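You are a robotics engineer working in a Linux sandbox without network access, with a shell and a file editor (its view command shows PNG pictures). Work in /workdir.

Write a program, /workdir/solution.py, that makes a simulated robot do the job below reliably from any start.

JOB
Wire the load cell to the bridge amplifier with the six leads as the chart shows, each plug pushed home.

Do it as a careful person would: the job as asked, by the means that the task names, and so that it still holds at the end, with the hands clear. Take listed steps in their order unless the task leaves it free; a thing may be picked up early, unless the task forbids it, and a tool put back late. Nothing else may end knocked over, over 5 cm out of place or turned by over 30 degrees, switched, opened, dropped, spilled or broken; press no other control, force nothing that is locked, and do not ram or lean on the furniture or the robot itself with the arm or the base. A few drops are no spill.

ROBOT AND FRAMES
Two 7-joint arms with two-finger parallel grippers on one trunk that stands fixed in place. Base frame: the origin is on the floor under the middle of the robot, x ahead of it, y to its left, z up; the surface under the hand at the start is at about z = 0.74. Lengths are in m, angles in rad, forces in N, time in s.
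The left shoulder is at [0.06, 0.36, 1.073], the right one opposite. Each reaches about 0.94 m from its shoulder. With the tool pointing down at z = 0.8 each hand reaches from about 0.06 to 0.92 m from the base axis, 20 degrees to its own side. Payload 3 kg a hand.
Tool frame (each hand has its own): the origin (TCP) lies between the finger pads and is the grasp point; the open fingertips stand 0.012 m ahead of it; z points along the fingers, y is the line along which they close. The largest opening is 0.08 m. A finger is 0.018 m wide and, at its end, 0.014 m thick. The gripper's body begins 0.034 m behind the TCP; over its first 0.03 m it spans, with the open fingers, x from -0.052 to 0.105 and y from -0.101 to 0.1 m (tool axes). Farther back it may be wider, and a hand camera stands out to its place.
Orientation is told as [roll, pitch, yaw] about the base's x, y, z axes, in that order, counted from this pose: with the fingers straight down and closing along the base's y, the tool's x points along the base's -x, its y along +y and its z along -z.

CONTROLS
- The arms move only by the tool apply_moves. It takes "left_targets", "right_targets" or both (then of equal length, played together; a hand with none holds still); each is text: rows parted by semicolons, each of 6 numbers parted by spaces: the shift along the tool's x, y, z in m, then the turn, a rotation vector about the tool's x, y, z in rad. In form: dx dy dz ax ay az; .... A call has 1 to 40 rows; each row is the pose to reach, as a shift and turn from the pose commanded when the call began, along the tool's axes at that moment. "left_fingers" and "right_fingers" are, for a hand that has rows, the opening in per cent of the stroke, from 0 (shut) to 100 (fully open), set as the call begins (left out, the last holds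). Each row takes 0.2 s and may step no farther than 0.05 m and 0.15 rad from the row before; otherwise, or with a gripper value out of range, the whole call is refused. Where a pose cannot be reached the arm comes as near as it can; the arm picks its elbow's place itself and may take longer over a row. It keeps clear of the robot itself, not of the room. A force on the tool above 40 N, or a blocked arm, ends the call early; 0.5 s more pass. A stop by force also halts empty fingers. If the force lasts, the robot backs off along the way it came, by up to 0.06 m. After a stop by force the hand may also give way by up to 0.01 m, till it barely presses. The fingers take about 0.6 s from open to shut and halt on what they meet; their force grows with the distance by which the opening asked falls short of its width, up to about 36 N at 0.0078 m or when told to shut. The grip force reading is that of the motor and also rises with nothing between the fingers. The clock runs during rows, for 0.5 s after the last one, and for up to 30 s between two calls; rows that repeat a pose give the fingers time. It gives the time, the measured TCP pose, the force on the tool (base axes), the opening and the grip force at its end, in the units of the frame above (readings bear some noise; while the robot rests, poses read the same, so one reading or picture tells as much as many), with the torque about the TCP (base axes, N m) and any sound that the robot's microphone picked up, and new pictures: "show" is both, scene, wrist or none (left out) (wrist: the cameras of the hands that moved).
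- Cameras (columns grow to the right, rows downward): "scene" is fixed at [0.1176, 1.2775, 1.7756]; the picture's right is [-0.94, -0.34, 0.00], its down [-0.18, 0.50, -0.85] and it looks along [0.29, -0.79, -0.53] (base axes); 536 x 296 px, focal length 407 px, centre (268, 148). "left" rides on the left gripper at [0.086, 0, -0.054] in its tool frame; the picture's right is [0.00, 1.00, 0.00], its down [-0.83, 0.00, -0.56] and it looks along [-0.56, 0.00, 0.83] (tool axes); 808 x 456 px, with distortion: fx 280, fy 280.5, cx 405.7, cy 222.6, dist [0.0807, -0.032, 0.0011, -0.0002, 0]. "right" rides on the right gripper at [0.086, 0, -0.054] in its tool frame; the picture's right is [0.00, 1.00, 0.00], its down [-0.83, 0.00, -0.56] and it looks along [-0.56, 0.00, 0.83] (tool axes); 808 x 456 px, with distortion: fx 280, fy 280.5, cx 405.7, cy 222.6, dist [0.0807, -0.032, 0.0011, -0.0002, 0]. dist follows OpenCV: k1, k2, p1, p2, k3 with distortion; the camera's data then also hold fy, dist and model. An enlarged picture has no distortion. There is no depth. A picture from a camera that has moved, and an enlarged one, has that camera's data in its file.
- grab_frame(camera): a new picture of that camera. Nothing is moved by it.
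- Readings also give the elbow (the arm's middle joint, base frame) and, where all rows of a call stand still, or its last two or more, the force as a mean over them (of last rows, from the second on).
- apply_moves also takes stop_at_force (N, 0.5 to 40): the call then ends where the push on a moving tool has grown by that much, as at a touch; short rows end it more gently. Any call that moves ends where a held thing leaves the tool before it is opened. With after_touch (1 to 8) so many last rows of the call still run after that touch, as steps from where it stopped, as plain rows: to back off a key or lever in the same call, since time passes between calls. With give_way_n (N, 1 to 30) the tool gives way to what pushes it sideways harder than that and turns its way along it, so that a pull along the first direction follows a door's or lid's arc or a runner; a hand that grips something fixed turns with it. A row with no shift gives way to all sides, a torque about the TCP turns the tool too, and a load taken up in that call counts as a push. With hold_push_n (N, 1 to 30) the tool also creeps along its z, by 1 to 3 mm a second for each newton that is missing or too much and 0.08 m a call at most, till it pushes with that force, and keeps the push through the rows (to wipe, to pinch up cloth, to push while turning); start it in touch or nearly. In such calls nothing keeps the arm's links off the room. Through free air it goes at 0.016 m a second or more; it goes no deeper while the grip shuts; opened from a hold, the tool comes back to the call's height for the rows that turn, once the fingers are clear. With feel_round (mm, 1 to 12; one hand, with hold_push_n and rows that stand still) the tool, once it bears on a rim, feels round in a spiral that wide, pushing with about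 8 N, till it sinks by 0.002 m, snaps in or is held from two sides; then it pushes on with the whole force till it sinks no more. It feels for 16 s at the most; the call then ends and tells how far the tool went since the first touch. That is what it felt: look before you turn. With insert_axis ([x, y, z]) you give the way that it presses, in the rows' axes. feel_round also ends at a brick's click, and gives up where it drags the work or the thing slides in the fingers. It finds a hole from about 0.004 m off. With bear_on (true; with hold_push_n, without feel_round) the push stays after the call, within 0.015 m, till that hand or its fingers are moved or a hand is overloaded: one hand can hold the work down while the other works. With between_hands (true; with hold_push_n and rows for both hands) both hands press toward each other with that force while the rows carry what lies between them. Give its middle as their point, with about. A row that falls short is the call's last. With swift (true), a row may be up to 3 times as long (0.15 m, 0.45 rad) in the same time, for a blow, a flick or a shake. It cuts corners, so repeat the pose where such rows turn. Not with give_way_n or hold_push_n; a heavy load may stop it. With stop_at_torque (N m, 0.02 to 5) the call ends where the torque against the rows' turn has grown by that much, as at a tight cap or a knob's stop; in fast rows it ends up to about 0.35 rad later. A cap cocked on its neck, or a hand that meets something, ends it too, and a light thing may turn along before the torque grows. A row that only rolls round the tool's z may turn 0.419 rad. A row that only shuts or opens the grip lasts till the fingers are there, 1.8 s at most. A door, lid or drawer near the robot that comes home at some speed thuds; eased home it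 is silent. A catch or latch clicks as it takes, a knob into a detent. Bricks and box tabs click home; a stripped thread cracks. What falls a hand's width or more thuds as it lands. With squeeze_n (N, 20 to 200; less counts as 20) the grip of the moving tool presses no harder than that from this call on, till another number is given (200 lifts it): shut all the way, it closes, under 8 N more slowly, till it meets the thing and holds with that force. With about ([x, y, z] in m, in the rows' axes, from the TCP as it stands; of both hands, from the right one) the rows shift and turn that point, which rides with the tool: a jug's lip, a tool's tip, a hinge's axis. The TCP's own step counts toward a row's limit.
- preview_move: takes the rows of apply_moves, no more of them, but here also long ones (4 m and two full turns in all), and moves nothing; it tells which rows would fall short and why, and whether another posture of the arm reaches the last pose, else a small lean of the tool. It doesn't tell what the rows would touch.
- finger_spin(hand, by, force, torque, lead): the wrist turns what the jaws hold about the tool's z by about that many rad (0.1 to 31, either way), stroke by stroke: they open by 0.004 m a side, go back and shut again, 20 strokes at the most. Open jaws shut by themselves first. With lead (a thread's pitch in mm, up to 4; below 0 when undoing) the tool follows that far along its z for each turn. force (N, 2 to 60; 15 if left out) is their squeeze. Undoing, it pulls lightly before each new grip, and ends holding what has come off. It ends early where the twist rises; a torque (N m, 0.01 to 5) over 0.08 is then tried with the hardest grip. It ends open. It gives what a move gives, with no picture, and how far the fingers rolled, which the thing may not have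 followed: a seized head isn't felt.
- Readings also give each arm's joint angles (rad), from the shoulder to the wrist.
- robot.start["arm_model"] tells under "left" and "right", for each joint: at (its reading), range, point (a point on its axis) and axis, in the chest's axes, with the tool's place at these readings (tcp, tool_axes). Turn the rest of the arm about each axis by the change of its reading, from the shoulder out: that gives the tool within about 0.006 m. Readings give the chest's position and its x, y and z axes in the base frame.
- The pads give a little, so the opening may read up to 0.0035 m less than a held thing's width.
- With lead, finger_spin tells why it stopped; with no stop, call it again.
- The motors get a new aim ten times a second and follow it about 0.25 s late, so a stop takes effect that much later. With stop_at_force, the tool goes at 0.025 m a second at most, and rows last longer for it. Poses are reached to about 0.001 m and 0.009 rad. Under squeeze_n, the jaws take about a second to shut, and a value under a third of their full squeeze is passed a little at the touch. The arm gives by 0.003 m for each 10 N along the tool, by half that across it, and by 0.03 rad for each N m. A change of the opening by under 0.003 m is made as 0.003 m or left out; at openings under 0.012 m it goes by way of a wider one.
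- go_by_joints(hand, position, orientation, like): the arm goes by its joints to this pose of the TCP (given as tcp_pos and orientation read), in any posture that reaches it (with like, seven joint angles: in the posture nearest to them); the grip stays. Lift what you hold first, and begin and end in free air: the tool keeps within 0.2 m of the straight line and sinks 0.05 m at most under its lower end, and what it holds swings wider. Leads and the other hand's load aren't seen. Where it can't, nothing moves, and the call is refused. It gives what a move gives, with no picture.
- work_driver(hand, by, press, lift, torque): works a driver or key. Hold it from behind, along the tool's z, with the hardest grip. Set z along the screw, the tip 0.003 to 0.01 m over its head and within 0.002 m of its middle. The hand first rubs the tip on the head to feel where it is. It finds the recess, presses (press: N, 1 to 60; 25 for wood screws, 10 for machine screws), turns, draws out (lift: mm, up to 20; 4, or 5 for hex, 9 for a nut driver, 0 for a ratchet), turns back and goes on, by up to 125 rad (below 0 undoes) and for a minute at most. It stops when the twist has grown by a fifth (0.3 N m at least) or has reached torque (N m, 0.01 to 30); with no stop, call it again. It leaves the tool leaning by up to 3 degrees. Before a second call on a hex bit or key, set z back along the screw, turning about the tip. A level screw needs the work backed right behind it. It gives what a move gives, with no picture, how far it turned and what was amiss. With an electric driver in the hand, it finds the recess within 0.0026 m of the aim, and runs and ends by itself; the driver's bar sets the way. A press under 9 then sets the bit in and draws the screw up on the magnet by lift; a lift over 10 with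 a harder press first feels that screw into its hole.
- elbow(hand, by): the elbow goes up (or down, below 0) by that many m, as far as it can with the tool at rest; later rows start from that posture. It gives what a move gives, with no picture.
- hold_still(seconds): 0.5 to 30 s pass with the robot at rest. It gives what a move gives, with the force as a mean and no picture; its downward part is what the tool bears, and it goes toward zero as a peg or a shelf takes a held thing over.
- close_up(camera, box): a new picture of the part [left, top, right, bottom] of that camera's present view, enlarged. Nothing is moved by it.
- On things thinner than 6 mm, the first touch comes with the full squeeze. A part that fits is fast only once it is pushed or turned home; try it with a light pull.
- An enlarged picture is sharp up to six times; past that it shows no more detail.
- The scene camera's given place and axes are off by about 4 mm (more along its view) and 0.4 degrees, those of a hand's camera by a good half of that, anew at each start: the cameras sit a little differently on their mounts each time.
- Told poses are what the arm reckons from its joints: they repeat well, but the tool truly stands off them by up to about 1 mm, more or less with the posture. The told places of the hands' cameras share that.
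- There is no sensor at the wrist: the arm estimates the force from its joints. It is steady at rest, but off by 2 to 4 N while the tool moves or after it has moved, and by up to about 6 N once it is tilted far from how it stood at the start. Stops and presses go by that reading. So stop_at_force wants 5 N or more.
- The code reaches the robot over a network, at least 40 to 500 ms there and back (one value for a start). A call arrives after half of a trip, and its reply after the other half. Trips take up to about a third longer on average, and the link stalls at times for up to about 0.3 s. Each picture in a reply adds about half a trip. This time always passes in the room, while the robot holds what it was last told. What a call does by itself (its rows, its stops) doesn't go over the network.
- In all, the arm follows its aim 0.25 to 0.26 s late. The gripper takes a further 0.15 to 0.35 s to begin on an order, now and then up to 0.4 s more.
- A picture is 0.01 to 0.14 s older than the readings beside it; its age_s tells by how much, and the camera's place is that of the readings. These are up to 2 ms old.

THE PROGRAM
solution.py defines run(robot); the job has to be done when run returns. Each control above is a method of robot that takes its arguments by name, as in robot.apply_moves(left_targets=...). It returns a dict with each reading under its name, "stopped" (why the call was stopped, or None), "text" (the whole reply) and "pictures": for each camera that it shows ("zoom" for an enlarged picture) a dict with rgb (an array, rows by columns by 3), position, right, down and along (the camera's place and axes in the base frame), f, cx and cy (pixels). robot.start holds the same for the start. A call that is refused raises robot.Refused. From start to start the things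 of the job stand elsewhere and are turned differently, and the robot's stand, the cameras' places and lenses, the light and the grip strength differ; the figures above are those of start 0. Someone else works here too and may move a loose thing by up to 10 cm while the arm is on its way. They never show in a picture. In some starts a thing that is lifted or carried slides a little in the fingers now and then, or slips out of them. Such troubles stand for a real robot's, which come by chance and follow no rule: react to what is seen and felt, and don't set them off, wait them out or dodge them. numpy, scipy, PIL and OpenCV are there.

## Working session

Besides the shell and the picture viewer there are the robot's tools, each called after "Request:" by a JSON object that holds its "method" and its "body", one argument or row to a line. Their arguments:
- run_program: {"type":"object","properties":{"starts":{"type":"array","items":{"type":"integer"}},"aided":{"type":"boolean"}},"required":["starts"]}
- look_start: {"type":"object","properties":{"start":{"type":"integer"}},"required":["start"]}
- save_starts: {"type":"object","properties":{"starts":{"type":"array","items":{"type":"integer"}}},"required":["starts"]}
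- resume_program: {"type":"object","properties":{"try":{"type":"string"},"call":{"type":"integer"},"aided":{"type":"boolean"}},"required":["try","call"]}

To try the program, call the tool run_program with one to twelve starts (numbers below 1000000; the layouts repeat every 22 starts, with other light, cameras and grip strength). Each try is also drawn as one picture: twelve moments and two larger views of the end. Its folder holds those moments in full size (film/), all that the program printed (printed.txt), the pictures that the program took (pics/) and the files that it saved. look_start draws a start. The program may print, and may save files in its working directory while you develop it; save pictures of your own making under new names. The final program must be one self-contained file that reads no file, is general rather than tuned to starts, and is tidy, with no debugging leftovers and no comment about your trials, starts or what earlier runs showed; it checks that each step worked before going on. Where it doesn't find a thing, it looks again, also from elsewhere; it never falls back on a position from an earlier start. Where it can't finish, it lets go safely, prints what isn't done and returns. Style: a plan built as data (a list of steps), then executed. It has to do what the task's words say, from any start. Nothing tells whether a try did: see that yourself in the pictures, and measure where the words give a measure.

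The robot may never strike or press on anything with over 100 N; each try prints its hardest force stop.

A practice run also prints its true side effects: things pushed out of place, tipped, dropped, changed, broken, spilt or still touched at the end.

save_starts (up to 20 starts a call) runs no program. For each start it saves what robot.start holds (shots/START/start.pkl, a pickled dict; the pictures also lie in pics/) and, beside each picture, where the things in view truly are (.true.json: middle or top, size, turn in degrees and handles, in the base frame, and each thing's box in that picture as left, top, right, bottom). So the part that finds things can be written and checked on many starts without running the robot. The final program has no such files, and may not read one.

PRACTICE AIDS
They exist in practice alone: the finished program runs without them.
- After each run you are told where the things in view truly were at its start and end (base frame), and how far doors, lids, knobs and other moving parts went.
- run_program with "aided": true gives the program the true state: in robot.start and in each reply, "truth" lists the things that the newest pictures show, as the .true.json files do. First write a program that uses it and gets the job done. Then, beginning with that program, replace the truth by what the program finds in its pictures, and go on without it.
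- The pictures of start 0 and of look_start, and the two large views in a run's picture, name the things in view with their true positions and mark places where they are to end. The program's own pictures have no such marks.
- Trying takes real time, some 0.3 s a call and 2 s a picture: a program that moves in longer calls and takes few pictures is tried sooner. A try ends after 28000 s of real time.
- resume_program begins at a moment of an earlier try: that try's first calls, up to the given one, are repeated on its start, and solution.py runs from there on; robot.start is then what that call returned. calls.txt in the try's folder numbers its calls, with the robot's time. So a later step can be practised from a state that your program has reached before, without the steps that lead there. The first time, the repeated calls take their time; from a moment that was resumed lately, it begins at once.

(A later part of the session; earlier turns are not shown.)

```bash
cd /workdir && cat src/10_head.py src/20_picture.py src/30_box.py
```

```text
"""Wire the load cell to the bridge amplifier with the six leads of the hook-up chart."""

from dataclasses import dataclass, replace

import cv2
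import numpy as np
from scipy import ndimage
from scipy.optimize import least_squares
from scipy.sparse.csgraph import shortest_path
from scipy.spatial.transform import Rotation

# The hook-up chart (load cell socket, lead, amplifier socket) and the panels' labels from left to right.
CHART = [("1", "red", "EXC+"), ("2", "blue", "SEN+"), ("3", "green", "SIG+"),
         ("4", "white", "SIG-"), ("5", "yellow", "SEN-"), ("6", "black", "EXC-")]
LABELS = {"cell": ["1", "2", "3", "4", "5", "6"],
          "amplifier": ["EXC+", "EXC-", "SEN+", "SEN-", "SIG+", "SIG-"]}
COLOURS = [colour for _, colour, _ in CHART]

# Sizes of the things, in m.
BENCH = 0.74
BOX_WIDTH, BOX_DEPTH = 0.236, 0.10
BOX_HEIGHT = {"cell": 0.083, "amplifier": 0.107}
SOCKET_PITCH, SOCKET_HEIGHT, SOCKET_RADIUS = 0.037, 0.040, 0.0093
PIN, BODY, SLEEVE = 0.013, 0.030, 0.008
PLUG_RADIUS, CORD_LENGTH = 0.006, 0.45

HANDS = ("left", "right")
UP = np.array([0.0, 0.0, 1.0])
FINGERS_DOWN = np.diag([-1.0, 1.0, -1.0])
CAMERA_MOUNT = np.array([0.0857, 0.0, -0.0547])
CAMERA_AXES = np.array([[0.0, 1.0, 0.0], [-0.8268, 0.0, -0.5624], [-0.5624, 0.0, 0.8268]])
STROKE = 0.08
rad = np.radians


def unit(v):
    return np.asarray(v, float) / np.linalg.norm(v)


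def heading(yaw):
    return np.array([np.cos(yaw), np.sin(yaw), 0.0])


def wrap(angle):
    return (angle + np.pi) % (2 * np.pi) - np.pi


def attitude(yaw, tilt=0.0, roll=0.0):
    """Tool axes with the camera trailing the heading `yaw` and the fingers swung ahead by `tilt`."""
    return Rotation.from_euler("yxz", [-tilt, roll, yaw]).as_matrix() @ FINGERS_DOWN


# ---------------------------------------------------------------- pictures

class Picture:
    """A camera picture with the geometry that ties it to the base frame."""

    def __init__(self, data, error=np.zeros(6), tool=np.eye(3)):
        """`error` is the camera's shift and turn on its mount, along the axes `tool`."""
        self.rgb = np.asarray(data["rgb"], np.float32)
        self.axes = Rotation.from_rotvec(tool @ error[3:]).apply([data["right"], data["down"], data["along"]])
        self.position = np.asarray(data["position"], float) + tool @ error[:3]
        self.hidden = np.zeros(self.rgb.shape[:2], np.uint8)
        self.f = np.array([data["f"], data.get("fy") or data["f"]], float)
        self.centre = np.array([data["cx"], data["cy"]], float)
        self.dist = np.zeros(5) if data.get("dist") is None else np.asarray(data["dist"], float)
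        self.size = np.array(self.rgb.shape[1::-1])

    def pixels(self, points):
        """Pixel of each point; points that the lens cannot see fall far outside the picture."""
        local = (np.asarray(points, float) - self.position) @ self.axes.T
        depth = np.maximum(local[..., 2], 1e-4)
        x, y = local[..., 0] / depth, local[..., 1] / depth
        r2 = x * x + y * y
        if self.dist.any():
            k1, k2, p1, p2, k3 = self.dist
            gain = 1 + r2 * (k1 + r2 * (k2 + r2 * k3))
            x, y = (x * gain + 2 * p1 * x * y + p2 * (r2 + 2 * x * x),
                    y * gain + p1 * (r2 + 2 * y * y) + 2 * p2 * x * y)
        return np.where((r2 < 3.0)[..., None], np.stack([x, y], -1) * self.f + self.centre, -1e4)

    def rays(self, pixels):
        matrix = np.array([[self.f[0], 0, self.centre[0]], [0, self.f[1], self.centre[1]], [0, 0, 1]])
        flat = cv2.undistortPointsIter(np.asarray(pixels, float).reshape(-1, 1, 2), matrix, self.dist,
                                       None, None, (3, 30, 1e-9)).reshape(-1, 2)
        return np.c_[flat, np.ones(len(flat))] @ self.axes

    def slide(self, points, origin, normal):
        """The points moved along their lines of sight into a plane."""
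        sight = np.asarray(points, float) - self.position
        return self.position + sight * ((origin - self.position) @ normal / (sight @ normal))[..., None]

    def shows(self, points, margin=1):
        pixels = self.pixels(points)
        return ((pixels >= margin) & (pixels <= self.size - 1 - margin)).all(-1)

    def sample(self, points, layer=None):
        """Colours (or values of `layer`) at a two-dimensional array of points; 0 outside the picture."""
        return cv2.remap(self.rgb if layer is None else layer, self.pixels(points).astype(np.float32),
                         None, cv2.INTER_LINEAR)

    def hide(self, corners):
        """Mark what lies behind the convex body with these corners as not seen."""
        blend = np.linspace(0, 1, 9)[:, None, None, None]
        pixels = self.pixels(corners[:, None] * blend + corners[None, :] * (1 - blend)).reshape(-1, 2)
        pixels = pixels[pixels[:, 0] > -9e3]
        if len(pixels) > 2:
            cv2.fillConvexPoly(self.hidden, cv2.convexHull(pixels.round().astype(np.int32)), 1)


def corners(low, high):
    return np.array([[x, y, z] for x in (low[0], high[0]) for y in (low[1], high[1]) for z in (low[2], high[2])])


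def tool_pose(data):
    """Place and axes of the tool whose camera took this (not enlarged) picture."""
    axes = np.array([data["right"], data["down"], data["along"]]).T @ CAMERA_AXES
    return np.asarray(data["position"]) - axes @ CAMERA_MOUNT, axes


def mount_error(data, opening):
    """How a hand camera sits on its mount, from where it sees the edges of the finger pads."""
    picture, (place, axes) = Picture(data), tool_pose(data)
    shade = np.log(cv2.GaussianBlur(picture.rgb.mean(-1), (0, 0), 0.7) + 10)
    offsets = np.arange(-21, 21.1, 0.25)
    shifts = np.stack(np.meshgrid(offsets, offsets), -1).reshape(-1, 1, 2)
    run = np.linspace(0.001, 0.013, 20)[:, None]
    marks, seen = [], []
    for side in (1, -1):
        corner = np.array([0.009, side * (opening / 2 + 0.0093), -0.0056])
        edges = np.r_[corner + run * [0, 0, 1], corner - [0, side * 0.001, 0] - run * [1, 0, 0]]
        finger, pad = (cv2.remap(shade, (picture.pixels(place + (edges + [0, side * d, 0]) @ axes.T) + shifts)
                                 .astype(np.float32), None, cv2.INTER_LINEAR) for d in (0.0007, -0.0007))
        score = np.sqrt((finger - pad).reshape(len(shifts), 2, -1).mean(-1).clip(0).prod(-1))
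        marks.append(place + axes @ corner)
        seen.append(picture.pixels(marks[-1]) + np.average(shifts[:, 0], 0, (score - 0.85 * score.max()).clip(1e-12)))

    def residuals(error):
        return np.r_[(Picture(data, error, axes).pixels(marks) - seen).ravel() / 0.25, error[:3] / 0.002, error[3:] / 0.004]

    return least_squares(residuals, np.zeros(6), x_scale=0.001).x


def peaks(score, least, spacing):
    """Row and column of the local maxima over `least`, the highest first."""
    top = cv2.dilate(score, np.ones((spacing, spacing), np.uint8))
    found = np.argwhere((score >= top) & (score > least))
    return found[np.argsort(-score[found[:, 0], found[:, 1]])]


# ---------------------------------------------------------------- the two instruments

SOCKET_OFFSETS = (2.5 - np.arange(6)) * SOCKET_PITCH


@dataclass
class Box:
    """An instrument, placed by the middle of its socket row; `yaw` is the heading into its panel.

    `rings` counts the sockets by which it was placed, and `filled` holds those in which a plug may stand.
    """
    name: str
    middle: np.ndarray
    yaw: float
    slope: float = 0.0
    rings: int = 0
    filled: frozenset = frozenset()

    @property
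    def inward(self):
        return heading(self.yaw)

    @property
    def leftward(self):
        return heading(self.yaw + np.pi / 2)

    def at(self, inward, leftward, height):
        """A point given from the foot of the panel's middle."""
        foot = np.array([self.middle[0], self.middle[1], BENCH])
        return foot + inward * self.inward + leftward * self.leftward + height * UP

    def world(self, points):
        return self.at(0, 0, 0) + np.asarray(points) @ np.array([self.inward, self.leftward, UP])

    def local(self, points):
        return (np.asarray(points) - self.at(0, 0, 0)) @ np.array([self.inward, self.leftward, UP]).T

    def sockets(self):
        return self.middle + SOCKET_OFFSETS[:, None] * (self.leftward + self.slope * UP)

    def blocks(self):
        """Low and high corners, in the box's frame, of the blocks that it is made of."""
        case = ([0, -BOX_WIDTH / 2, 0], [BOX_DEPTH, BOX_WIDTH / 2, BOX_HEIGHT[self.name]])
        plugs = [np.array([[-BODY - SLEEVE, -0.007, -0.007], [0, 0.007, 0.006]]) + [0, SOCKET_OFFSETS[index], SOCKET_HEIGHT]
                 for index in self.filled]
        if self.name == "cell":
            return np.array([case, ([0.037, -0.06, 0], [0.063, 0.09, 0.12]), ([0.02, -0.075, 0], [0.08, -0.013, 0.122]), *plugs])
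        return np.array([case, ([-0.013, -0.104, 0.074], [0, -0.082, 0.098]), *plugs])

    def distance(self, points):
        local = self.local(points)
        return np.min([np.linalg.norm(np.maximum(low - local, local - high).clip(0), axis=-1) for low, high in self.blocks()], 0)


def socket_template(name, step):
    offsets = np.arange(-0.012, 0.01201, step)
    radius = np.hypot(*np.meshgrid(offsets, offsets))
    disc, panel = (1.0, 0.25) if name == "cell" else (0.5, 1.0)
    shade = np.select([radius < 0.0023, radius < SOCKET_RADIUS - 0.0008, radius < SOCKET_RADIUS], [0.2, disc, 0.15], panel)
    return cv2.GaussianBlur(shade.astype(np.float32), (0, 0), 1.0)


def find_box(picture, name):
    """Search a picture for a whole row of six sockets of this instrument."""
    step, level = 0.001, np.array([0, 0, BENCH + SOCKET_HEIGHT])
    template = socket_template(name, step)
    ys, zs = np.arange(-0.6, 0.6, step), level[2] + np.arange(-0.024, 0.0241, step)
    spots = []
    for x in np.arange(0.60, 0.98, 0.015):
        grid = np.stack(np.broadcast_arrays(x, ys[None, :], zs[:, None]), -1)
        strip = picture.sample(grid)
        score = cv2.matchTemplate(strip[..., :2].mean(-1), template, cv2.TM_CCOEFF_NORMED)
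        for row, column in peaks(score, 0.55, 15):
            patch = strip[row:row + len(template), column:column + len(template)]
            panel = np.median(patch[:, [0, -1]].reshape(-1, 3), axis=0)
            if patch.sum(-1).min() > 0 and (panel[2] > 1.4 * panel[0]) == (name == "cell"):
                spot = grid[row + len(template) // 2, column + len(template) // 2]
                spots.append([*picture.slide(spot, level, UP), score[row, column]])
    if len(spots) < 6:
        return None
    spots = np.array(spots)
    apart = np.linalg.norm(spots[:, None, :3] - spots[None, :, :3], axis=-1)
    spots = spots[~((apart < 0.012) & (spots[None, :, 3] > spots[:, None, 3])).any(1)]
    best, best_score = None, 3.0
    for first in spots[:, :3]:
        for last in spots[:, :3]:
            span = first - last
            if abs(np.linalg.norm(span) / (5 * SOCKET_PITCH) - 1) > 0.09 or span[1] < 1.5 * abs(span[0]):
                continue
            miss = np.linalg.norm(np.linspace(first, last, 6)[:, None] - spots[None, :, :3], axis=-1)
            score = np.where(miss < 0.004, spots[:, 3], 0).max(1).sum()
            if score > best_score:
                scale = 5 * SOCKET_PITCH / np.linalg.norm(span)
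                middle = picture.position + ((first + last) / 2 - picture.position) * scale
                best, best_score = Box(name, middle, np.arctan2(-span[0], span[1])), score
    return best


def vacant(picture, box, index):
    """Whether the picture plainly shows this socket with no plug in it."""
    socket, offsets = box.sockets()[index], np.arange(-9, 10) * 0.001
    patch = picture.sample(socket + offsets[None, :, None] * box.leftward + offsets[:, None, None] * UP)
    likeness = cv2.matchTemplate(patch[..., :2].mean(-1), socket_template(box.name, 0.001)[5:-5, 5:-5], cv2.TM_CCOEFF_NORMED).max()
    hidden = unit(picture.slide(socket - BODY * box.inward, socket, box.inward) - socket)
    beside = np.cross(hidden, box.inward)
    panel = picture.sample(socket + np.array([[0.011 * hidden, 0.013 * hidden], [0.0125 * beside, -0.0125 * beside]]))
    return likeness - np.ptp(np.log(panel.mean(1) + 8), axis=0).max() > 0.42


def find_ring(picture, box, guess, reach):
    """Middle of the socket ring near `guess` on the panel, or None; a plug may hide a part of it."""
    step = 0.00025
    offsets = np.arange(-reach - 0.012, reach + 0.012, step)
    grid = guess + offsets[None, :, None] * box.leftward + offsets[:, None, None] * UP
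    if not picture.shows(guess + 0.011 * np.array([box.leftward, -box.leftward, UP, -UP])).all():
        return None
    colour = np.log(cv2.GaussianBlur(picture.sample(grid), (0, 0), 1.2) + 8)
    panel = colour[..., 2] - colour[..., 0] if box.name == "cell" else colour.mean(-1)
    slope = np.stack(np.gradient(panel)[::-1], -1)
    slope /= np.linalg.norm(slope, axis=-1, keepdims=True) + 0.02
    span = np.arange(-44, 45) * step
    outward = np.stack(np.meshgrid(span, span), -1)
    radius = np.linalg.norm(outward, axis=-1, keepdims=True) + 1e-9
    weight = np.exp(-0.5 * ((radius - SOCKET_RADIUS) / 0.0003) ** 2)
    score = cv2.matchTemplate(slope.astype(np.float32), (outward / radius * weight / weight.sum()).astype(np.float32),
                              cv2.TM_CCORR)
    if score.max() < 0.3:
        return None
    row, column = ndimage.center_of_mass(np.maximum(score - 0.85 * score.max(), 0))
    return guess + (offsets[44] + column * step) * box.leftward + (offsets[44] + row * step) * UP


def fit_box(box, picture, reach=0.006):
    """The box's place fitted to the socket rings that the picture shows near it, or None."""
    rings = {index: ring for index, socket in enumerate(box.sockets()) if (ring := find_ring(picture, box, socket, reach)) is not None}
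    if len(rings) < 3:
        return None

    def misses(x):
        sockets = Box(box.name, x[:3], x[3], x[4]).sockets()
        return np.array([np.cross(unit(ring - picture.position), sockets[index] - picture.position) for index, ring in rings.items()])

    def residuals(x):
        return np.r_[misses(x).ravel() / 0.0002, (x[2] - BENCH - SOCKET_HEIGHT) / 0.001, x[4] / 0.003]

    x = least_squares(residuals, np.r_[box.middle, box.yaw, box.slope], loss="soft_l1", x_scale=0.001).x
    fitting = int((np.linalg.norm(misses(x), axis=1) < 0.001).sum())
    return Box(box.name, x[:3], x[3], x[4], fitting) if fitting >= 3 else None
```

```bash
cd /workdir && ls -d src* && cat src/40_leads.py src/50_hands.py
```

```text
src
src_v1
src_v2
src_v3
src_v4
src_v5
src_v6
src_v7
# ---------------------------------------------------------------- leads on the bench

# Brightness, red over green and blue over green of each lead, as logarithms of its ratio to the mat.
TINTS = {"red": (-0.45, 1.1, 0.0), "blue": (-0.5, -0.3, 0.58), "green": (-0.45, -0.6, -0.43),
         "white": (0.45, 0.13, 0.06), "yellow": (-0.2, 0.3, -1.05), "black": (-1.0, 0.11, 0.05)}


@dataclass
class Plug:
    """A plug lying on the bench: the middle of its body and the heading of its pin."""
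    colour: str
    centre: np.ndarray
    yaw: float
    score: float

    def at(self, ahead):
        return self.centre + ahead * heading(self.yaw)


def distinct(plugs):
    """The plugs from the plainest on, without those that were found twice."""
    kept = []
    for plug in sorted(plugs, key=lambda plug: -plug.score):
        if all(min(np.linalg.norm(plug.centre - other.at(d)) for d in (-0.02, -0.01, 0, 0.01)) > 0.009 for other in kept):
            kept.append(plug)
    return kept


def colour_shares(rgb, mat):
    """For each lead, how much of its colour (0 to 1) the pixels have."""
    ratio = np.log(rgb + 4) - np.log(mat + 4)
    weight = np.array([0.5, 1.0, 1.0], np.float32)
    tint = np.stack([ratio.mean(-1), ratio[..., 0] - ratio[..., 1], ratio[..., 2] - ratio[..., 1]], -1) * weight
    known = np.array(list(TINTS.values()), np.float32) * weight
    length = np.linalg.norm(known, axis=1)
    along = tint @ (known.T / length)
    across = np.sqrt(((tint ** 2).sum(-1, keepdims=True) - along ** 2).clip(0))
    share = np.where((along == along.max(-1, keepdims=True)) & (across < 0.7 * along + 0.05), along / length, 0)
    shares = dict(zip(TINTS, np.moveaxis(share, -1, 0)))
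    shares["black"] = (shares["black"] - 0.25) / 0.65
    return {colour: np.ascontiguousarray(share.clip(0, 1), np.float32) for colour, share in shares.items()}


def wider_than(mask, cells):
    disc = cv2.getStructuringElement(cv2.MORPH_ELLIPSE, (cells, cells))
    return cv2.morphologyEx(mask.astype(np.uint8), cv2.MORPH_OPEN, disc) > 0


class Plan:
    """A picture redrawn as a plan of a part of the bench, split into the colours of the leads."""

    def __init__(self, picture, centre, reach, step):
        self.eye, self.step = picture.position, step
        self.origin = np.asarray(centre[:2]) - reach
        counts = np.round(np.broadcast_to(2 * np.asarray(reach) / step, 2)).astype(int)
        x, y = (self.origin[i] + step * np.arange(counts[i]) for i in (0, 1))
        self.grid = np.stack(np.broadcast_arrays(x[:, None], y[None, :], BENCH + PLUG_RADIUS), -1)
        self.rgb = picture.sample(self.grid)
        self.seen = picture.sample(self.grid, (1 - picture.hidden).astype(np.float32)) > 0.99
        self.slant = np.linalg.norm(self.grid[..., :2] - self.eye[:2], axis=-1) / (self.eye[2] - BENCH)
        self.seen &= self.slant < 1.6
        mat, bulky = self.background()
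        self.seen &= ~bulky
        self.shares = {colour: share * self.seen for colour, share in colour_shares(self.rgb, mat).items()}

    def background(self):
        """The colour that the bare mat has all over the plan, and where things bulkier than a lead cover it."""
        stride = max(1, round(0.003 / self.step))
        size = self.rgb.shape[1::-1]
        coarse = cv2.resize(self.rgb, None, fx=1 / stride, fy=1 / stride, interpolation=cv2.INTER_AREA)
        seen, outward = (cv2.resize(layer.astype(np.float32), coarse.shape[1::-1], interpolation=cv2.INTER_AREA)
                         for layer in (self.seen, np.hypot(self.grid[..., 0] - 0.55, self.grid[..., 1])))
        seen = seen > 0.99
        central = seen & (outward < outward[seen].min(initial=1) + 0.3)
        ratio = np.log(coarse + 4) - np.log(np.median(coarse[central], axis=0) + 4 if central.any() else 1)
        bare = seen & (np.ptp(ratio, axis=-1) < 0.09) & (abs(ratio.mean(-1)) < 0.7)
        nearest = ndimage.distance_transform_edt(~bare, return_distances=False, return_indices=True)
        smooth = cv2.medianBlur(coarse[tuple(nearest)].astype(np.uint8), 15).astype(np.float32)
        bulky = ndimage.binary_propagation(wider_than(~bare, 13), mask=wider_than(~bare, 7))
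        return cv2.resize(smooth, size), cv2.resize(bulky.astype(np.uint8), size) > 0

    def sample(self, layer, points):
        cells = (np.asarray(points)[..., :2] - self.origin) / self.step
        return ndimage.map_coordinates(layer, np.moveaxis(cells, -1, 0), order=1, output=np.float32)

    def outline_score(self, colour, poses):
        """How well the outline of a plug's body fits the colour at each pose (x, y, yaw)."""
        poses = np.atleast_2d(poses)
        ahead = np.stack([np.cos(poses[:, 2]), np.sin(poses[:, 2])], -1)[:, None]
        aside = ahead[..., ::-1] * [-1, 1]
        lean = (poses[:, None, :2] - self.eye[:2]) / (self.eye[2] - BENCH - PLUG_RADIUS)
        lean_ahead, lean_aside = ((lean * axis).sum(-1, keepdims=True) for axis in (ahead, aside))
        stretch = np.hypot(1, lean_aside)
        flank = PLUG_RADIUS * (stretch * aside + lean_ahead * lean_aside / stretch * ahead)
        run = np.linspace(-0.4, 0.4, 9)[:, None] * BODY * ahead
        arc = np.linspace(-0.8, 0.8, 4)[:, None]
        cap = BODY / 2 * ahead + PLUG_RADIUS * (np.sin(arc) * aside + np.cos(arc) * np.sign(lean_ahead) * lean)
        edge = np.concatenate([run + flank, run - flank, cap, -cap[:, [0, 3, 0, 3]]], 1) + poses[:, None, :2]
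        out = np.concatenate([np.repeat(way, n, 1) for way, n in ((aside, 9), (-aside, 9), (ahead, 4), (-ahead, 4))], 1)
        gaps = np.array([0.6, 1.3])[:, None, None, None] * (0.001 + self.step)
        contrast = self.sample(self.shares[colour], edge - gaps * out) - self.sample(self.shares[colour], edge + gaps * out)
        contrast = contrast.mean(0)
        sides = np.stack([contrast[:, :9].mean(1), contrast[:, 9:18].mean(1)])
        return 0.35 * sides.min(0) + 0.35 * sides.mean(0) + 0.3 * contrast[:, 18:].mean(1)

    def best_outline(self, colour, poses):
        nudges = np.stack(np.meshgrid(*[[-1, 0, 1]] * 3), -1).reshape(-1, 3) * [0.001, 0.001, 0.06]
        for scale in (1, 1, 0.5, 0.5, 0.25, 0.25, 0.12):
            scores = self.outline_score(colour, poses)
            x, y, yaw = poses[scores.argmax()]
            poses = np.array([x, y, yaw]) + scale * nudges
        return Plug(colour, np.array([x, y, BENCH + PLUG_RADIUS]) + 0.0005 * heading(yaw), wrap(yaw), scores.max())

    def tail(self, colour, centre, yaw):
        """How plainly a sleeve and a cord leave the body towards `yaw`."""
        run = np.linspace(0.004, 0.034, 16)[:, None, None]
        bend = np.linspace(-12, 12, 25)[:, None] * run ** 2
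        points = centre + (BODY / 2 + run) * heading(yaw) + bend * heading(yaw + np.pi / 2)
        return (self.sample(self.shares[colour], points).sum(0) / self.sample(self.seen, points).sum(0).clip(7)).max()

    def plugs(self, colour):
        """The plugs of this colour that the plan shows, the plainest first."""
        size = round(0.010 / self.step) | 1
        around = np.stack(np.meshgrid(np.linspace(-0.009, 0.009, 7), [-0.002, 0, 0.002],
                                      np.arange(0, 2 * np.pi, rad(10))), -1).reshape(-1, 3)
        ahead, aside, yaw = around.T
        around = np.stack([ahead * np.cos(yaw) - aside * np.sin(yaw), ahead * np.sin(yaw) + aside * np.cos(yaw), yaw], -1)
        found = []
        for row, column in peaks(cv2.blur(self.shares[colour], (size, size)), 0.4, 2 * size + 1)[:40]:
            plug = self.best_outline(colour, around + self.grid[row, column] * [1, 1, 0])
            before, behind = (self.tail(colour, plug.centre, plug.yaw + turn) for turn in (0, np.pi))
            if before > behind:
                plug = self.best_outline(colour, np.array([[*plug.at(d)[:2], plug.yaw + np.pi] for d in np.linspace(-0.005, 0.005, 11)]))
            if plug.score > 0.25 and max(before, behind) > 0.15:
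                found.append(plug)
        return distinct(found)


class Survey:
    """What several plans of the whole bench show together."""

    def __init__(self, plans):
        self.plans, self.grid, self.step, self.sample = plans, plans[0].grid, plans[0].step, plans[0].sample
        best = np.argmin([np.where(plan.seen, plan.slant, np.inf) for plan in plans], 0)
        self.seen = np.any([plan.seen for plan in plans], 0)
        self.shares = {colour: np.choose(best, [plan.shares[colour] for plan in plans]) for colour in COLOURS}

    def plugs(self, colour):
        return distinct([plug for plan in self.plans for plug in plan.plugs(colour)])

    def clutter(self, but=None):
        return np.max([share for colour, share in self.shares.items() if colour != but], 0)

    def cord(self, colour):
        """Points along a lead's cord, and the cord's heading at each."""
        share = cv2.GaussianBlur(self.shares[colour], (0, 0), 0.002 / self.step)
        dx, dy = np.gradient(share)
        (dxx, dxy), dyy = np.gradient(dx), np.gradient(dy, axis=1)
        cells = np.argwhere((share > 0.15) & (share > 0.93 * cv2.dilate(share, np.ones((3, 3), np.uint8))))
        _, picked = np.unique(cells // round(0.007 / self.step), axis=0, return_index=True)
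        cells = tuple(cells[picked].T)
        return self.grid[cells], 0.5 * np.arctan2(2 * dxy[cells], dxx[cells] - dyy[cells])


def along_cord(start, points):
    """The way from `start` to each point by short hops between points."""
    chain = np.r_[[start], points]
    hops = np.linalg.norm(chain[:, None] - chain[None], axis=-1)
    return shortest_path(np.where(hops < 0.022, hops, 0), indices=0)[1:]


def first_fork(points, ways):
    """The way along a cord to where it first meets itself, so that its strands cannot be told apart."""
    for way in np.arange(0.04, CORD_LENGTH, 0.005):
        level = points[abs(ways - way) < 0.006]
        if len(level) and np.linalg.norm(np.ptp(level, axis=0)) > 0.024:
            return way - 0.03
    return CORD_LENGTH


# ---------------------------------------------------------------- the robot

SIDE = {"left": 1, "right": -1}
OTHER = {"left": "right", "right": "left"}


class Setback(Exception):
    """A step did not work out, and may be tried again."""


def pose(place, yaw=0.0, tilt=0.0, roll=0.0):
    return np.array([*place, yaw, tilt, roll], float)


def shifted(start, shift):
    return start + np.r_[shift, 0, 0, 0]


def camera_pose(place, yaw, tilt):
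    """The tool's pose that brings its camera to a place."""
    return pose(place - attitude(yaw, tilt) @ CAMERA_MOUNT, yaw, tilt)


class Hands:
    """Moves and pictures. A pose is x, y, z, yaw, tilt and roll; the yaw counts the wrist's whole turn."""

    def __init__(self, robot):
        self.robot, self.reply, self.heard = robot, robot.start, ""
        chest = np.array(robot.start["chest position"])
        self.shoulder = {hand: chest + robot.start["arm_model"][hand]["point"][0] for hand in HANDS}
        self.mount = {hand: mount_error(robot.start["pictures"][hand], self.opening(hand)) for hand in HANDS}

    def opening(self, hand):
        return self.reply[hand + "_grip_width"]

    def holds(self, hand):
        return 0.001 < self.opening(hand) < 0.014

    def twisted(self, hand):
        return abs(self.reply[hand + "_joint angles"][2]) > 0.7

    def force(self, hand):
        return np.array(self.reply[hand + "_wrist_force"])

    def bearing(self, hand, place):
        return np.arctan2(*(place[:2] - self.shoulder[hand][:2])[::-1])

    def pose(self, hand):
        place = np.array(self.reply[hand + "_tcp_pos"])
        tilt, roll, yaw = Rotation.from_euler("xyz", self.reply[hand + "_orientation"]).as_euler("yxz")
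        wrist = self.bearing(hand, place) + SIDE[hand] * self.reply[hand + "_joint angles"][6]
        return pose(place, wrist + wrap(yaw - wrist), -tilt, roll)

    def unwound(self, hand, target):
        """The same pose with its yaw counted from the middle of the wrist's range."""
        middle = self.bearing(hand, target) - SIDE[hand] * rad(45)
        return pose(target[:3], middle + wrap(target[3] - middle), *target[4:])

    def slack(self, hand, target):
        """How far the arm is from being stretched out at this pose."""
        axis = attitude(*target[3:])[:, 2]
        arm = target[:3] - 0.207 * axis - self.shoulder[hand]
        return 0.7194 - np.hypot(np.linalg.norm(np.cross(arm, axis)) - 0.088, arm @ axis)

    @staticmethod
    def rows(start, poses):
        axes = attitude(*start[3:])
        steps = [np.r_[(p[:3] - start[:3]) @ axes, Rotation.from_matrix(axes.T @ attitude(*p[3:])).as_rotvec()] for p in poses]
        return "; ".join(" ".join(f"{value:.5f}" for value in step) for step in steps)

    @staticmethod
    def path(start, waypoints, speed):
        poses = []
        for first, last in zip([start, *waypoints], waypoints):
            count = max(np.linalg.norm(last[:3] - first[:3]) / (0.2 * speed), np.linalg.norm(last[3:] - first[3:]) / 0.13, 1)
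            poses.extend(np.linspace(first, last, int(np.ceil(count)) + 1)[1:])
        return poses

    def call(self, control, **arguments):
        self.reply = getattr(self.robot, control)(**arguments)
        self.heard += "".join(line for line in self.reply["text"].splitlines() if line.startswith("heard"))

    def move_both(self, routes, speed=0.22, opening=None, **options):
        """Take each hand through its waypoints; tells whether nothing stopped them."""
        starts = {hand: self.pose(hand) for hand in routes}
        paths = {hand: self.path(starts[hand], route or [starts[hand]], speed) for hand, route in routes.items()}
        count = max(map(len, paths.values()))
        for first in range(0, count, 40):
            for hand, path in paths.items():
                poses = (path + [path[-1]] * (count - len(path)))[first:first + 40]
                options[hand + "_targets"] = self.rows(starts[hand], poses)
                starts[hand] = poses[-1]
                if opening is not None:
                    options[hand + "_fingers"] = 100 * opening / STROKE
            self.call("apply_moves", **options)
            if self.reply["stopped"]:
                return False
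        return True

    def move(self, hand, *waypoints, **options):
        return self.move_both({hand: waypoints}, **options)

    def untwist(self, hand, target):
        """Go to a pose through free air and arrive in the posture that the arm began in, if there is such a way."""
        try:
            self.call("go_by_joints", hand=hand, position=target[:3].tolist(), orientation=[0.0, -float(target[4]), float(target[3])],
                      like=self.robot.start[hand + "_joint angles"])
        except self.robot.Refused:
            log("refused", hand, target, self.reply[hand + "_joint angles"])
            return False
        return True

    def picture(self, hand, around=None):
        """A picture by this hand's camera, enlarged to the points `around` if there are any."""
        if around is None:
            data = self.robot.grab_frame(camera=hand)["pictures"][hand]
        else:
            data = self.robot.close_up(camera=hand, box=self.frame(hand, around))["pictures"]["zoom"]
        place, axes = self.pose(hand)[:3], attitude(*self.pose(hand)[3:])
        picture = Picture({**data, "position": place + axes @ CAMERA_MOUNT}, self.mount[hand], axes)
        for side in (1, -1):
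            finger = np.r_[corners([-0.01, -0.001, -0.006], [0.01, 0.016, 0.012]), corners([-0.012, 0, -0.04], [0.012, 0.028, -0.02])]
            picture.hide(place + (finger + [0, self.opening(hand) / 2, 0]) * [1, side, 1] @ axes.T)
        return picture

    def frame(self, hand, points):
        """The box round these points in the present view of a hand's camera."""
        place, axes = self.pose(hand)[:3], attitude(*self.pose(hand)[3:])
        right, down, along = CAMERA_AXES @ axes.T
        view = Picture({**self.robot.start["pictures"][hand], "position": place + axes @ CAMERA_MOUNT,
                        "right": right, "down": down, "along": along})
        pixels = view.pixels(points)
        pixels = pixels[pixels[:, 0] > -9e3].clip(0, view.size - 1)
        return [int(value) for value in (*pixels.min(0), *pixels.max(0))]
```

```bash
cd /workdir && cat src/60_grips.py src/65_held.py
```

```text
# ---------------------------------------------------------------- where the hand can take hold

TILT = rad(30)              # leans the gripper's body away from the panels
GRIP_BEHIND = 0.009         # from the middle of a plug's body back to the tool's origin
GRIP_HEIGHT = 0.0101        # from a gripped plug's axis up to the tool's origin
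TRAVEL = BENCH + 0.14       # height at which a hand clears the instruments
HOIST = BENCH + 0.52        # height at which a lead that is held by one plug hangs free
OVERHANG = 0.05             # how far a cord stands out from the fingers before it hangs down
RIGHTMOST = -0.47           # keeps a low hand away from the oven
PARKED = {hand: pose([0.52, 0.47 * SIDE[hand], 1.10]) for hand in HANDS}

# Where the tool touches an instrument to lean it (in the instrument's frame), and its yaw and tilt there.
TIPPING_HOLDS = {("cell", 1): ((0.021, 0.012, 0.107), rad(10), rad(45)),
                 ("cell", -1): ((0.0765, 0.007, 0.113), rad(20), rad(33)),
                 ("amplifier", 1): ((-0.015, -0.015, 0.097), 0.0, rad(45))}


def cloud(low, high):
    axes = [np.linspace(a, b, int((b - a) / 0.012) + 2) for a, b in zip(low, high)]
    return np.stack(np.meshgrid(*axes), -1).reshape(-1, 3)


# Fingers, slide rail, body, connector, camera and flange of a hand, in its tool frame.
HAND = np.concatenate([cloud([-0.01, -0.026, -0.034], [0.01, 0.026, 0.0]), cloud([-0.02, -0.1, -0.05], [0.02, 0.1, -0.034]),
                       cloud([-0.03, -0.103, -0.12], [0.03, 0.103, -0.06]), cloud([-0.052, -0.016, -0.08], [-0.03, 0.016, -0.044]),
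                       cloud([0.075, -0.016, -0.064], [0.088, 0.016, -0.046]), cloud([0.075, -0.016, -0.08], [0.105, 0.016, -0.064]),
                       cloud([-0.052, -0.03, -0.12], [-0.03, 0.03, -0.09])])


def hand_points(target):
    return target[:3] + HAND @ attitude(*target[3:]).T


@dataclass
class Grip:
    """A way to take hold of a lead. The plug that is meant lies `tail` along the cord, ahead unless `backward`."""
    hand: str
    pose: np.ndarray
    opening: float
    plug: Plug
    cost: float
    tail: float = 0.0
    backward: bool = False
    skew: float = 0.0


def lowest(tilt):
    """Height of the tool's origin with the fingertips just off the bench."""
    return BENCH + 0.012 * np.cos(tilt) + 0.009 * abs(np.sin(tilt)) + 0.0008


def plug_pose(plug, backward=False, tilt=TILT, skew=0.0):
    place = plug.centre if backward else plug.at(-GRIP_BEHIND)
    return pose([*place[:2], lowest(tilt)], plug.yaw + np.pi * backward + skew, tilt)


def socket_pose(box, index, lie=np.zeros(4)):
    """The tool's pose with its plug home in a socket. `lie` is the plug's shift and pitch against a good grip."""
    axes = attitude(box.yaw, TILT - lie[3]) @ attitude(0, TILT).T
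    middle = box.sockets()[index] - BODY / 2 * box.inward
    return pose(middle - axes @ (lie[:3] + [GRIP_BEHIND, 0, -GRIP_HEIGHT]), box.yaw, TILT - lie[3])


def tipping_poses(box, way):
    """Poses in which shut fingers come to an instrument, and lean it backward (1) or forward (-1) on two feet."""
    touch, yaw, tilt = TIPPING_HOLDS[box.name, way]
    pivot = np.array([BOX_DEPTH / 2 + way * 0.041, 0, 0])
    ahead = np.array([way, 0, 0])
    places = [touch - 0.007 * ahead, touch + 0.003 * ahead,
              pivot + Rotation.from_euler("y", way * rad(12)).apply(touch - pivot) + 0.004 * ahead]
    return [pose(box.world(place), box.yaw + yaw, tilt) for place in places]


def pushing_poses(box, leftward, distance):
    """Poses in which shut fingers come to one end of an instrument's panel, touch it and push it back."""
    steps = ((-0.008, 0), (0.003, 0), (distance + 0.004, -distance / (2 * leftward)))
    return [pose(box.at(inward - 0.0146, leftward, 0.036), box.yaw + turn, rad(40)) for inward, turn in steps]


def overhung(points, ends):
    """How deep points lie within the ground on which a lead may fall that hangs between these two ends."""
    return CORD_LENGTH + 0.01 - sum(np.linalg.norm(points - end, axis=-1) for end in ends)


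def finger_ground(target, inner, opening):
    """The patches of bench on which the fingers come down and close."""
    ahead, aside = np.meshgrid(np.linspace(-0.010, 0.011, 12), np.linspace(inner, opening / 2 + 0.016, 10))
    aside = np.array([aside, -aside])
    return target[:3] + ahead[..., None] * heading(target[3]) + aside[..., None] * heading(target[3] + np.pi / 2)


class Planner:
    """Chooses grips and free spots from a survey. `anchors` tells where the leads that are plugged in are held."""

    def __init__(self, hands, boxes, survey, bench, anchors, tried):
        self.hands, self.boxes, self.survey, self.bench = hands, boxes, survey, bench
        self.anchors, self.tried = anchors, tried
        self.clutter = survey.clutter()
        self.off_boxes = np.min([box.distance(survey.grid) for box in boxes.values()], 0)
        behind = survey.grid[..., 0] > min(box.middle[0] for box in boxes.values()) + 0.05
        self.off_others = ndimage.distance_transform_edt(bench | ~behind | (self.off_boxes < 0.04)) * survey.step

    def room(self, target):
        """The least gap between a hand at this pose and the things that stand on the bench."""
        points = hand_points(target)
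        inside = points.clip(self.survey.grid[0, 0], self.survey.grid[-2, -2])
        return min(self.survey.sample(self.off_others, inside).min() - 0.008, *(box.distance(points).min() for box in self.boxes.values()))

    def strain(self, hand, target):
        """From 0 for an easy pose of the arm to 1 and more for one that it cannot be trusted to reach."""
        twist = abs(wrap(target[3] - self.hands.bearing(hand, target) + SIDE[hand] * rad(45)))
        slack = self.hands.slack(hand, target)
        wrist = target[:3] - 0.1 * attitude(*target[3:])[:, 2]
        apart = np.linalg.norm((wrist - PARKED[OTHER[hand]][:3])[:2])
        return max((0.09 - slack) / 0.08, (slack - 0.38) / 0.06, (twist - rad(115)) / rad(40), (0.30 - apart) / 0.05, 0)

    def litter(self, layer, target, inner, opening):
        """The share of the fingers' ground that is covered; what lies at its outer edge is only nudged aside."""
        covered = self.survey.sample(layer, finger_ground(target, inner, opening)) > 0.35
        return np.average(covered.mean((0, 2)), weights=[1] * 7 + [0.6, 0.3, 0.15])

    def girth(self, colour, target, opening):
        """How much of a lead's colour lies between the open fingers, as a width."""
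        ahead, aside = np.meshgrid(np.linspace(-0.011, 0.011, 8), np.linspace(-1, 1, 21) * (opening / 2 + 0.002))
        between = target[:3] + ahead[..., None] * heading(target[3]) + aside[..., None] * heading(target[3] + np.pi / 2)
        return self.survey.sample(self.survey.shares[colour], between).mean() * np.ptp(aside)

    def crossing(self, plug):
        """The other leads that lie across a plug or against it."""
        band = [plug.at(ahead) + aside * heading(plug.yaw + np.pi / 2)
                for ahead in np.linspace(-0.016, 0.026, 22) for aside in (-0.008, 0.008)]
        return [colour for colour, share in self.survey.shares.items()
                if colour != plug.colour and self.survey.sample(share, band).max() > 0.45]

    def within_cord(self, colour, tail, poses):
        """Whether a lead that is held `tail` from its loose plug reaches these poses from its other end."""
        return colour not in self.anchors or all(
            np.linalg.norm(target[:3] - self.anchors[colour]) < CORD_LENGTH - 1.15 * tail for target in poses)

    def grips(self, target, opening, plug, cost, **kind):
        room = self.room(target)
        if room < 0.004:
            return []
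        cost += 100 * max(0.012 - room, 0)
        cost += 1.5 * sum(grip.plug.colour == plug.colour and np.linalg.norm((grip.pose - target)[:2]) < 0.012 for grip in self.tried)
        return [Grip(hand, self.hands.unwound(hand, target), opening, plug, cost + self.strain(hand, target), **kind)
                for hand in HANDS if self.strain(hand, target) < 1]

    def plug_grips(self, plug, backward=False):
        doubt = 25 * max(0.5 - plug.score, 0) + sum(2.5 if colour in self.anchors else 0.6 for colour in self.crossing(plug))
        grips = []
        for tilt in (0.0, rad(25)) if backward else (TILT,):
            for skew, opening in ((0, 0.018), (rad(20), 0.025), (rad(-20), 0.025)):
                target = plug_pose(plug, backward, tilt, skew)
                cost = 30 * self.litter(self.clutter, target, opening / 2, opening) + backward + 2 * abs(skew)
                grips += self.grips(target, opening, plug, cost + doubt, backward=backward, skew=skew)
        return grips

    def cord_grips(self, plug):
        points, yaws = self.survey.cord(plug.colour)
        tails = along_cord(plug.centre, points)
        others, fork, grips = self.survey.clutter(but=plug.colour), first_fork(points, tails), []
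        strand = np.percentile([self.girth(plug.colour, pose(point, yaw), 0.016) for point, yaw in zip(points, yaws)] or [1], 30)
        for point, yaw, tail in zip(points, yaws, tails):
            if not (0.04 < tail < 0.33 and self.within_cord(plug.colour, tail, [point + max(tail + 0.04, 0.14) * UP])):
                continue
            nearer = points[np.where(np.linalg.norm(points - point, axis=1) < 0.022, tails, np.inf).argmin()]
            yaw += np.pi * ((nearer - point) @ heading(yaw) < 0)
            for skew, opening in ((0, 0.016), (rad(35), 0.028), (rad(-35), 0.028)):
                for backward in (False, True):
                    target = pose([*point[:2], lowest(rad(10))], yaw + skew + np.pi * backward, rad(10))
                    litter = self.litter(others, target, 0, opening) + self.litter(self.clutter, target, opening / 2, opening)
                    doubled = max(self.girth(plug.colour, target, opening) * np.cos(skew) / strand - 1.3, 0)
                    cost = 1.5 + 30 * litter + 8 * doubled + 5 * tail + abs(skew) / 2 + 2.5 * (tail > fork)
                    grips += self.grips(target, opening, plug, cost, tail=tail, backward=backward)
        return grips

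    def any_grips(self, plug):
        return self.plug_grips(plug) + self.plug_grips(plug, backward=True) + self.cord_grips(plug)

    def curl(self, plug, other):
        """To which side of a plug (1 is left) the bend in its cord brings the lead's other plug."""
        points, _ = self.survey.cord(plug.colour)
        halfway = points[abs(along_cord(plug.centre, points) - 0.235) < 0.015]
        bend = halfway.mean(0) if len(halfway) else plug.at(-0.22)
        return 1 if np.cross(plug.centre - bend, other.centre - bend)[2] > 0 else -1

    def pinning(self, plugs):
        """Name of the instrument under which the cord between these two plugs vanishes, or None."""
        points, _ = self.survey.cord(plugs[0].colour)
        traced = np.isfinite([along_cord(plug.centre, points) for plug in plugs])
        gaps = {name: box.distance(points[traced.any(0)]).min(initial=1) for name, box in self.boxes.items()}
        name = min(gaps, key=gaps.get)
        stretched = np.linalg.norm(plugs[0].centre - plugs[1].centre) > 0.8 * CORD_LENGTH
        return name if gaps[name] < 0.03 and not traced.all(0).any() and not stretched else None

    def drawing_out(self, grip, other, box):
        """Poses from and to which a pinned lead is drawn till it is stretched, and one from which to put it down."""
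        start = shifted(grip.pose, 0.02 * UP)

        def best(origin, places, scores):
            for index in np.argsort(-scores)[:np.isfinite(scores).sum()]:
                end = pose([*places[index, :2], start[2]], *start[3:])
                if end[0] > 0.36 and end[1] < 0.6 and self.passable(grip.hand, np.linspace(origin, end, 9)[2:]):
                    return end
            raise Setback(f"there is no room to draw out the {other.colour} lead")

        ways = np.array([heading(yaw) for yaw in np.arange(0, 2 * np.pi, rad(3))])
        end = best(start, other.centre + (0.42 - grip.tail) * ways, ways @ (heading(other.yaw) - box.inward))
        places = np.concatenate([other.centre + (length - grip.tail) * ways for length in (0.42, 0.38, 0.34, 0.3, 0.26)])
        plugs = places + grip.plug.centre - grip.pose[:3]
        inland = self.survey.sample(ndimage.distance_transform_edt(self.bench) * self.survey.step, plugs) > 0.07
        scores = self.survey.sample(self.space(other.colour), plugs).clip(0, 0.05) - 0.3 * np.linalg.norm(places - end[:3], axis=1)
        return start, end, best(end, places, np.where(inland, scores, -np.inf))

    def space(self, colour):
        """How far each place of the bench is from anything but this lead."""
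        return ndimage.distance_transform_edt(self.bench & (cv2.blur(self.survey.clutter(but=colour), (3, 3)) < 0.25)) * self.survey.step

    def landings(self, colour, side, near, anchor, drapes=()):
        """Bare places where a plug of this lead may be laid, away from the `drapes`, the best first.

        The plug points ahead or to the `side` to which its cord curls. The cord is to reach `anchor` without crossing it.
        """
        space = self.space(colour)
        spots = self.survey.grid[::8, ::8].reshape(-1, 3)
        base = (-0.02 * np.linalg.norm(spots - near, axis=1) - (0.14 - self.survey.sample(self.off_boxes, spots)).clip(0)
                - (0.42 - spots[:, 0]).clip(0) - (spots[:, 0] - 0.68).clip(0) - 0.15 * (abs(spots[:, 1]) - 0.2).clip(0))
        for ends in drapes:
            base -= (overhung(spots, ends) + 0.04).clip(0) + 0.05 * np.linalg.norm(spots - near, axis=1) / len(drapes)
        found = []
        for yaw in side * rad([58, 32, 0]):
            score = base + np.min([self.survey.sample(space, spots + d * heading(yaw)) for d in (-0.015, 0.015)], 0).clip(0, 0.06)
            if anchor is not None:
                run = (anchor - spots + 0.1 * heading(yaw)) * [1, 1, 0]
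                length = np.linalg.norm(run, axis=1)
                beside = 0.1 * side * np.cross(run, heading(yaw))[:, 2] / length
                score -= (length - 0.27).clip(0) + 0.5 * (0.06 - beside).clip(0)
            found += [Plug(colour, spots[i], yaw, score[i]) for i in np.argsort(-score)[:150]]
        return sorted(found, key=lambda plug: -plug.score)

    def passable(self, hand, poses):
        return all(self.strain(hand, target) < 1 and (target[2] > TRAVEL or self.room(target) > 0.01) for target in poses)

    def laying_out(self, grip, side, anchor):
        """Poses that let the free plug of a lead, held by its other plug, touch down and tip over on a bare place."""
        for plug in self.landings(grip.plug.colour, side, grip.plug.centre, anchor):
            over = pose([*(plug.at(0.04) + OVERHANG * heading(0))[:2], HOIST], 0, TILT)
            poses = [over, shifted(over, -0.13 * heading(plug.yaw) - 0.15 * UP)]
            if self.passable(grip.hand, poses):
                log("landing", plug)
                return poses
        raise Setback(f"there is no room to lay out the {grip.plug.colour} lead")

    def laying_down(self, grip, yaw, side, drapes=()):
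        """Poses that lay the plug that a grip is meant for on a bare place, for a hand now turned to `yaw`; or None."""
        colour, overhang = grip.plug.colour, min(grip.tail, OVERHANG)
        for plug in self.landings(colour, side, grip.plug.centre, self.anchors.get(colour), drapes):
            for outward in plug.yaw + (rad([90, -90]) if grip.tail > 0.14 else np.zeros(1)):
                place = plug.at(0.03 * (grip.tail > 0.08)) - overhang * heading(outward)
                over = self.hands.unwound(grip.hand, pose([*place[:2], BENCH + grip.tail + 0.04],
                                                          outward + np.pi * grip.backward, grip.pose[4]))
                down = shifted(over, (overhang - grip.tail) * heading(plug.yaw) + (lowest(over[4]) + 0.002 - over[2]) * UP)
                if (abs(over[3] - yaw) < rad(190) and self.within_cord(colour, grip.tail, [over, down])
                        and self.passable(grip.hand, [over, down])):
                    log("landing", plug)
                    return over, down
        return None


# ---------------------------------------------------------------- a plug between the fingers

# In the tool frame, y towards the viewer: the outer face of the near fingertip, and the edges of the two dark pads.
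FINGERTIP = 0.001 * np.array([(x, 19.3, z) for x, z in ((-8.9, -5), (-8.9, 9.3), (-6, 12), (6, 12), (8.9, 9.3), (8.9, -5))])
PAD_EDGES = 0.001 * np.array([((9, 14.6, -5.6), (9, 14.6, 8)), ((9, -14.6, -5.6), (9, -14.6, 0)),
                              ((9, -14.6, -5.6), (7, -14.6, -5.6)), ((7, -14.6, -5.6), (5, -14.6, -5.6))])

# Places along a plug's pin, body, sleeve and cord, and the radius at each.
PROFILE = 0.001 * np.r_[np.linspace((17.5, 1.85), (26, 1.85), 7), np.linspace((-13.5, 6), (13.5, 6), 16),
                        np.linspace((-15.7, 3.8), (-22.5, 2.7), 7), [(-24.5, 1.8), (-26, 1.8)]]


def outline_contrast(picture, points, normals, shifts):
    """How plainly the picture has edges along an outline, for each of its shifts."""
    moved = points + shifts[:, None]
    inner, outer = (np.log(picture.sample(moved + gap * normals) + 12) for gap in (-0.0003, 0.0003))
    contrast = np.tanh(np.linalg.norm(inner - outer, axis=-1) / 0.3)
    return np.where(picture.sample(moved, picture.hidden) > 0, 0.45, contrast).mean(1)


def spread(first, second, reaches, step):
    """Shifts on a grid along two directions."""
    a, b = np.meshgrid(*(np.arange(-reach, reach + step / 2, step) for reach in reaches))
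    return a.reshape(-1, 1) * first + b.reshape(-1, 1) * second


def tie_to_fingers(picture, tool):
    """Shift a picture of the other hand till that hand's fingers are where its arm has them; hide the near one."""
    axes = attitude(*tool[3:])
    sight = picture.position - tool[:3]
    axes = axes * [1, np.sign(sight @ axes[:, 1]), 1]
    first, last = (tool[:3] + np.r_[ends, PAD_EDGES[:, i]] @ axes.T for i, ends in enumerate((FINGERTIP[:-1], FINGERTIP[1:])))
    normals = np.tile([unit(np.cross(run, sight)) for run in last - first], (6, 1))
    shifts = spread(axes[:, 0], axes[:, 2], (0.004, 0.004), 0.00015)
    scores = outline_contrast(picture, np.linspace(first, last, 8)[1:-1].reshape(-1, 3), normals, shifts)
    picture.position = picture.position - shifts[np.argmax(scores - ((shifts / 0.015) ** 2).sum(1))]
    finger = np.r_[FINGERTIP, FINGERTIP - [0, 0, 0.02]] * [1.07, 1, 1.05]
    picture.hide(tool[:3] + np.r_[finger, finger - [0, 0.014, 0]] @ axes.T)


def plug_outline(middle, axis, eye):
    """Points and outward normals along the outline of a plug that is seen from the side and a little behind."""
    across = unit(np.cross(axis, middle - eye))
    flanks = np.array([across, -across])[:, None]
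    turn = np.linspace(0.7, np.pi - 0.7, 8)[:, None]
    ends = [middle + along * axis + radius * (np.cos(turn) * across + np.sin(turn) * bulge)
            for along, radius, bulge in ((0.0146, 0.0055, np.cross(axis, across)), (0.0263, 0.00185, axis))]
    points = np.concatenate([*(middle + PROFILE[:, :1] * axis + PROFILE[:, 1:] * flanks), *ends])
    return points, np.concatenate([*np.repeat(flanks, len(PROFILE), 1), *[0.5 * np.cos(turn) * across + axis] * 2])


def held_plug(picture, tool):
    """How a plug lies in the fingers, seen from the side: its shift and pitch against a good grip, and how plainly."""
    picture.rgb = cv2.GaussianBlur(picture.rgb, (0, 0), 1.2)
    tie_to_fingers(picture, tool)
    ahead, _, up = level = attitude(0, TILT) @ attitude(*tool[3:]).T
    middle = tool[:3] + GRIP_BEHIND * ahead - GRIP_HEIGHT * up
    best = (0, np.zeros(3), 0.0)
    for pitches, reaches, step in ((np.arange(-30, 30.1, 1.2), (0.008, 0.004), 0.0004), (np.arange(-1.5, 1.6, 0.25), (0.0008, 0.0006), 0.0001)):
        shifts = best[1] + spread(ahead, up, reaches, step)
        for pitch in best[2] + rad(pitches):
            outline = plug_outline(middle, np.cos(pitch) * ahead + np.sin(pitch) * up, picture.position)
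            scores = outline_contrast(picture, *outline, shifts)
            if scores.max() > best[0]:
                best = scores.max(), shifts[scores.argmax()], pitch
    return np.r_[level @ best[1], best[2]], best[0]
```

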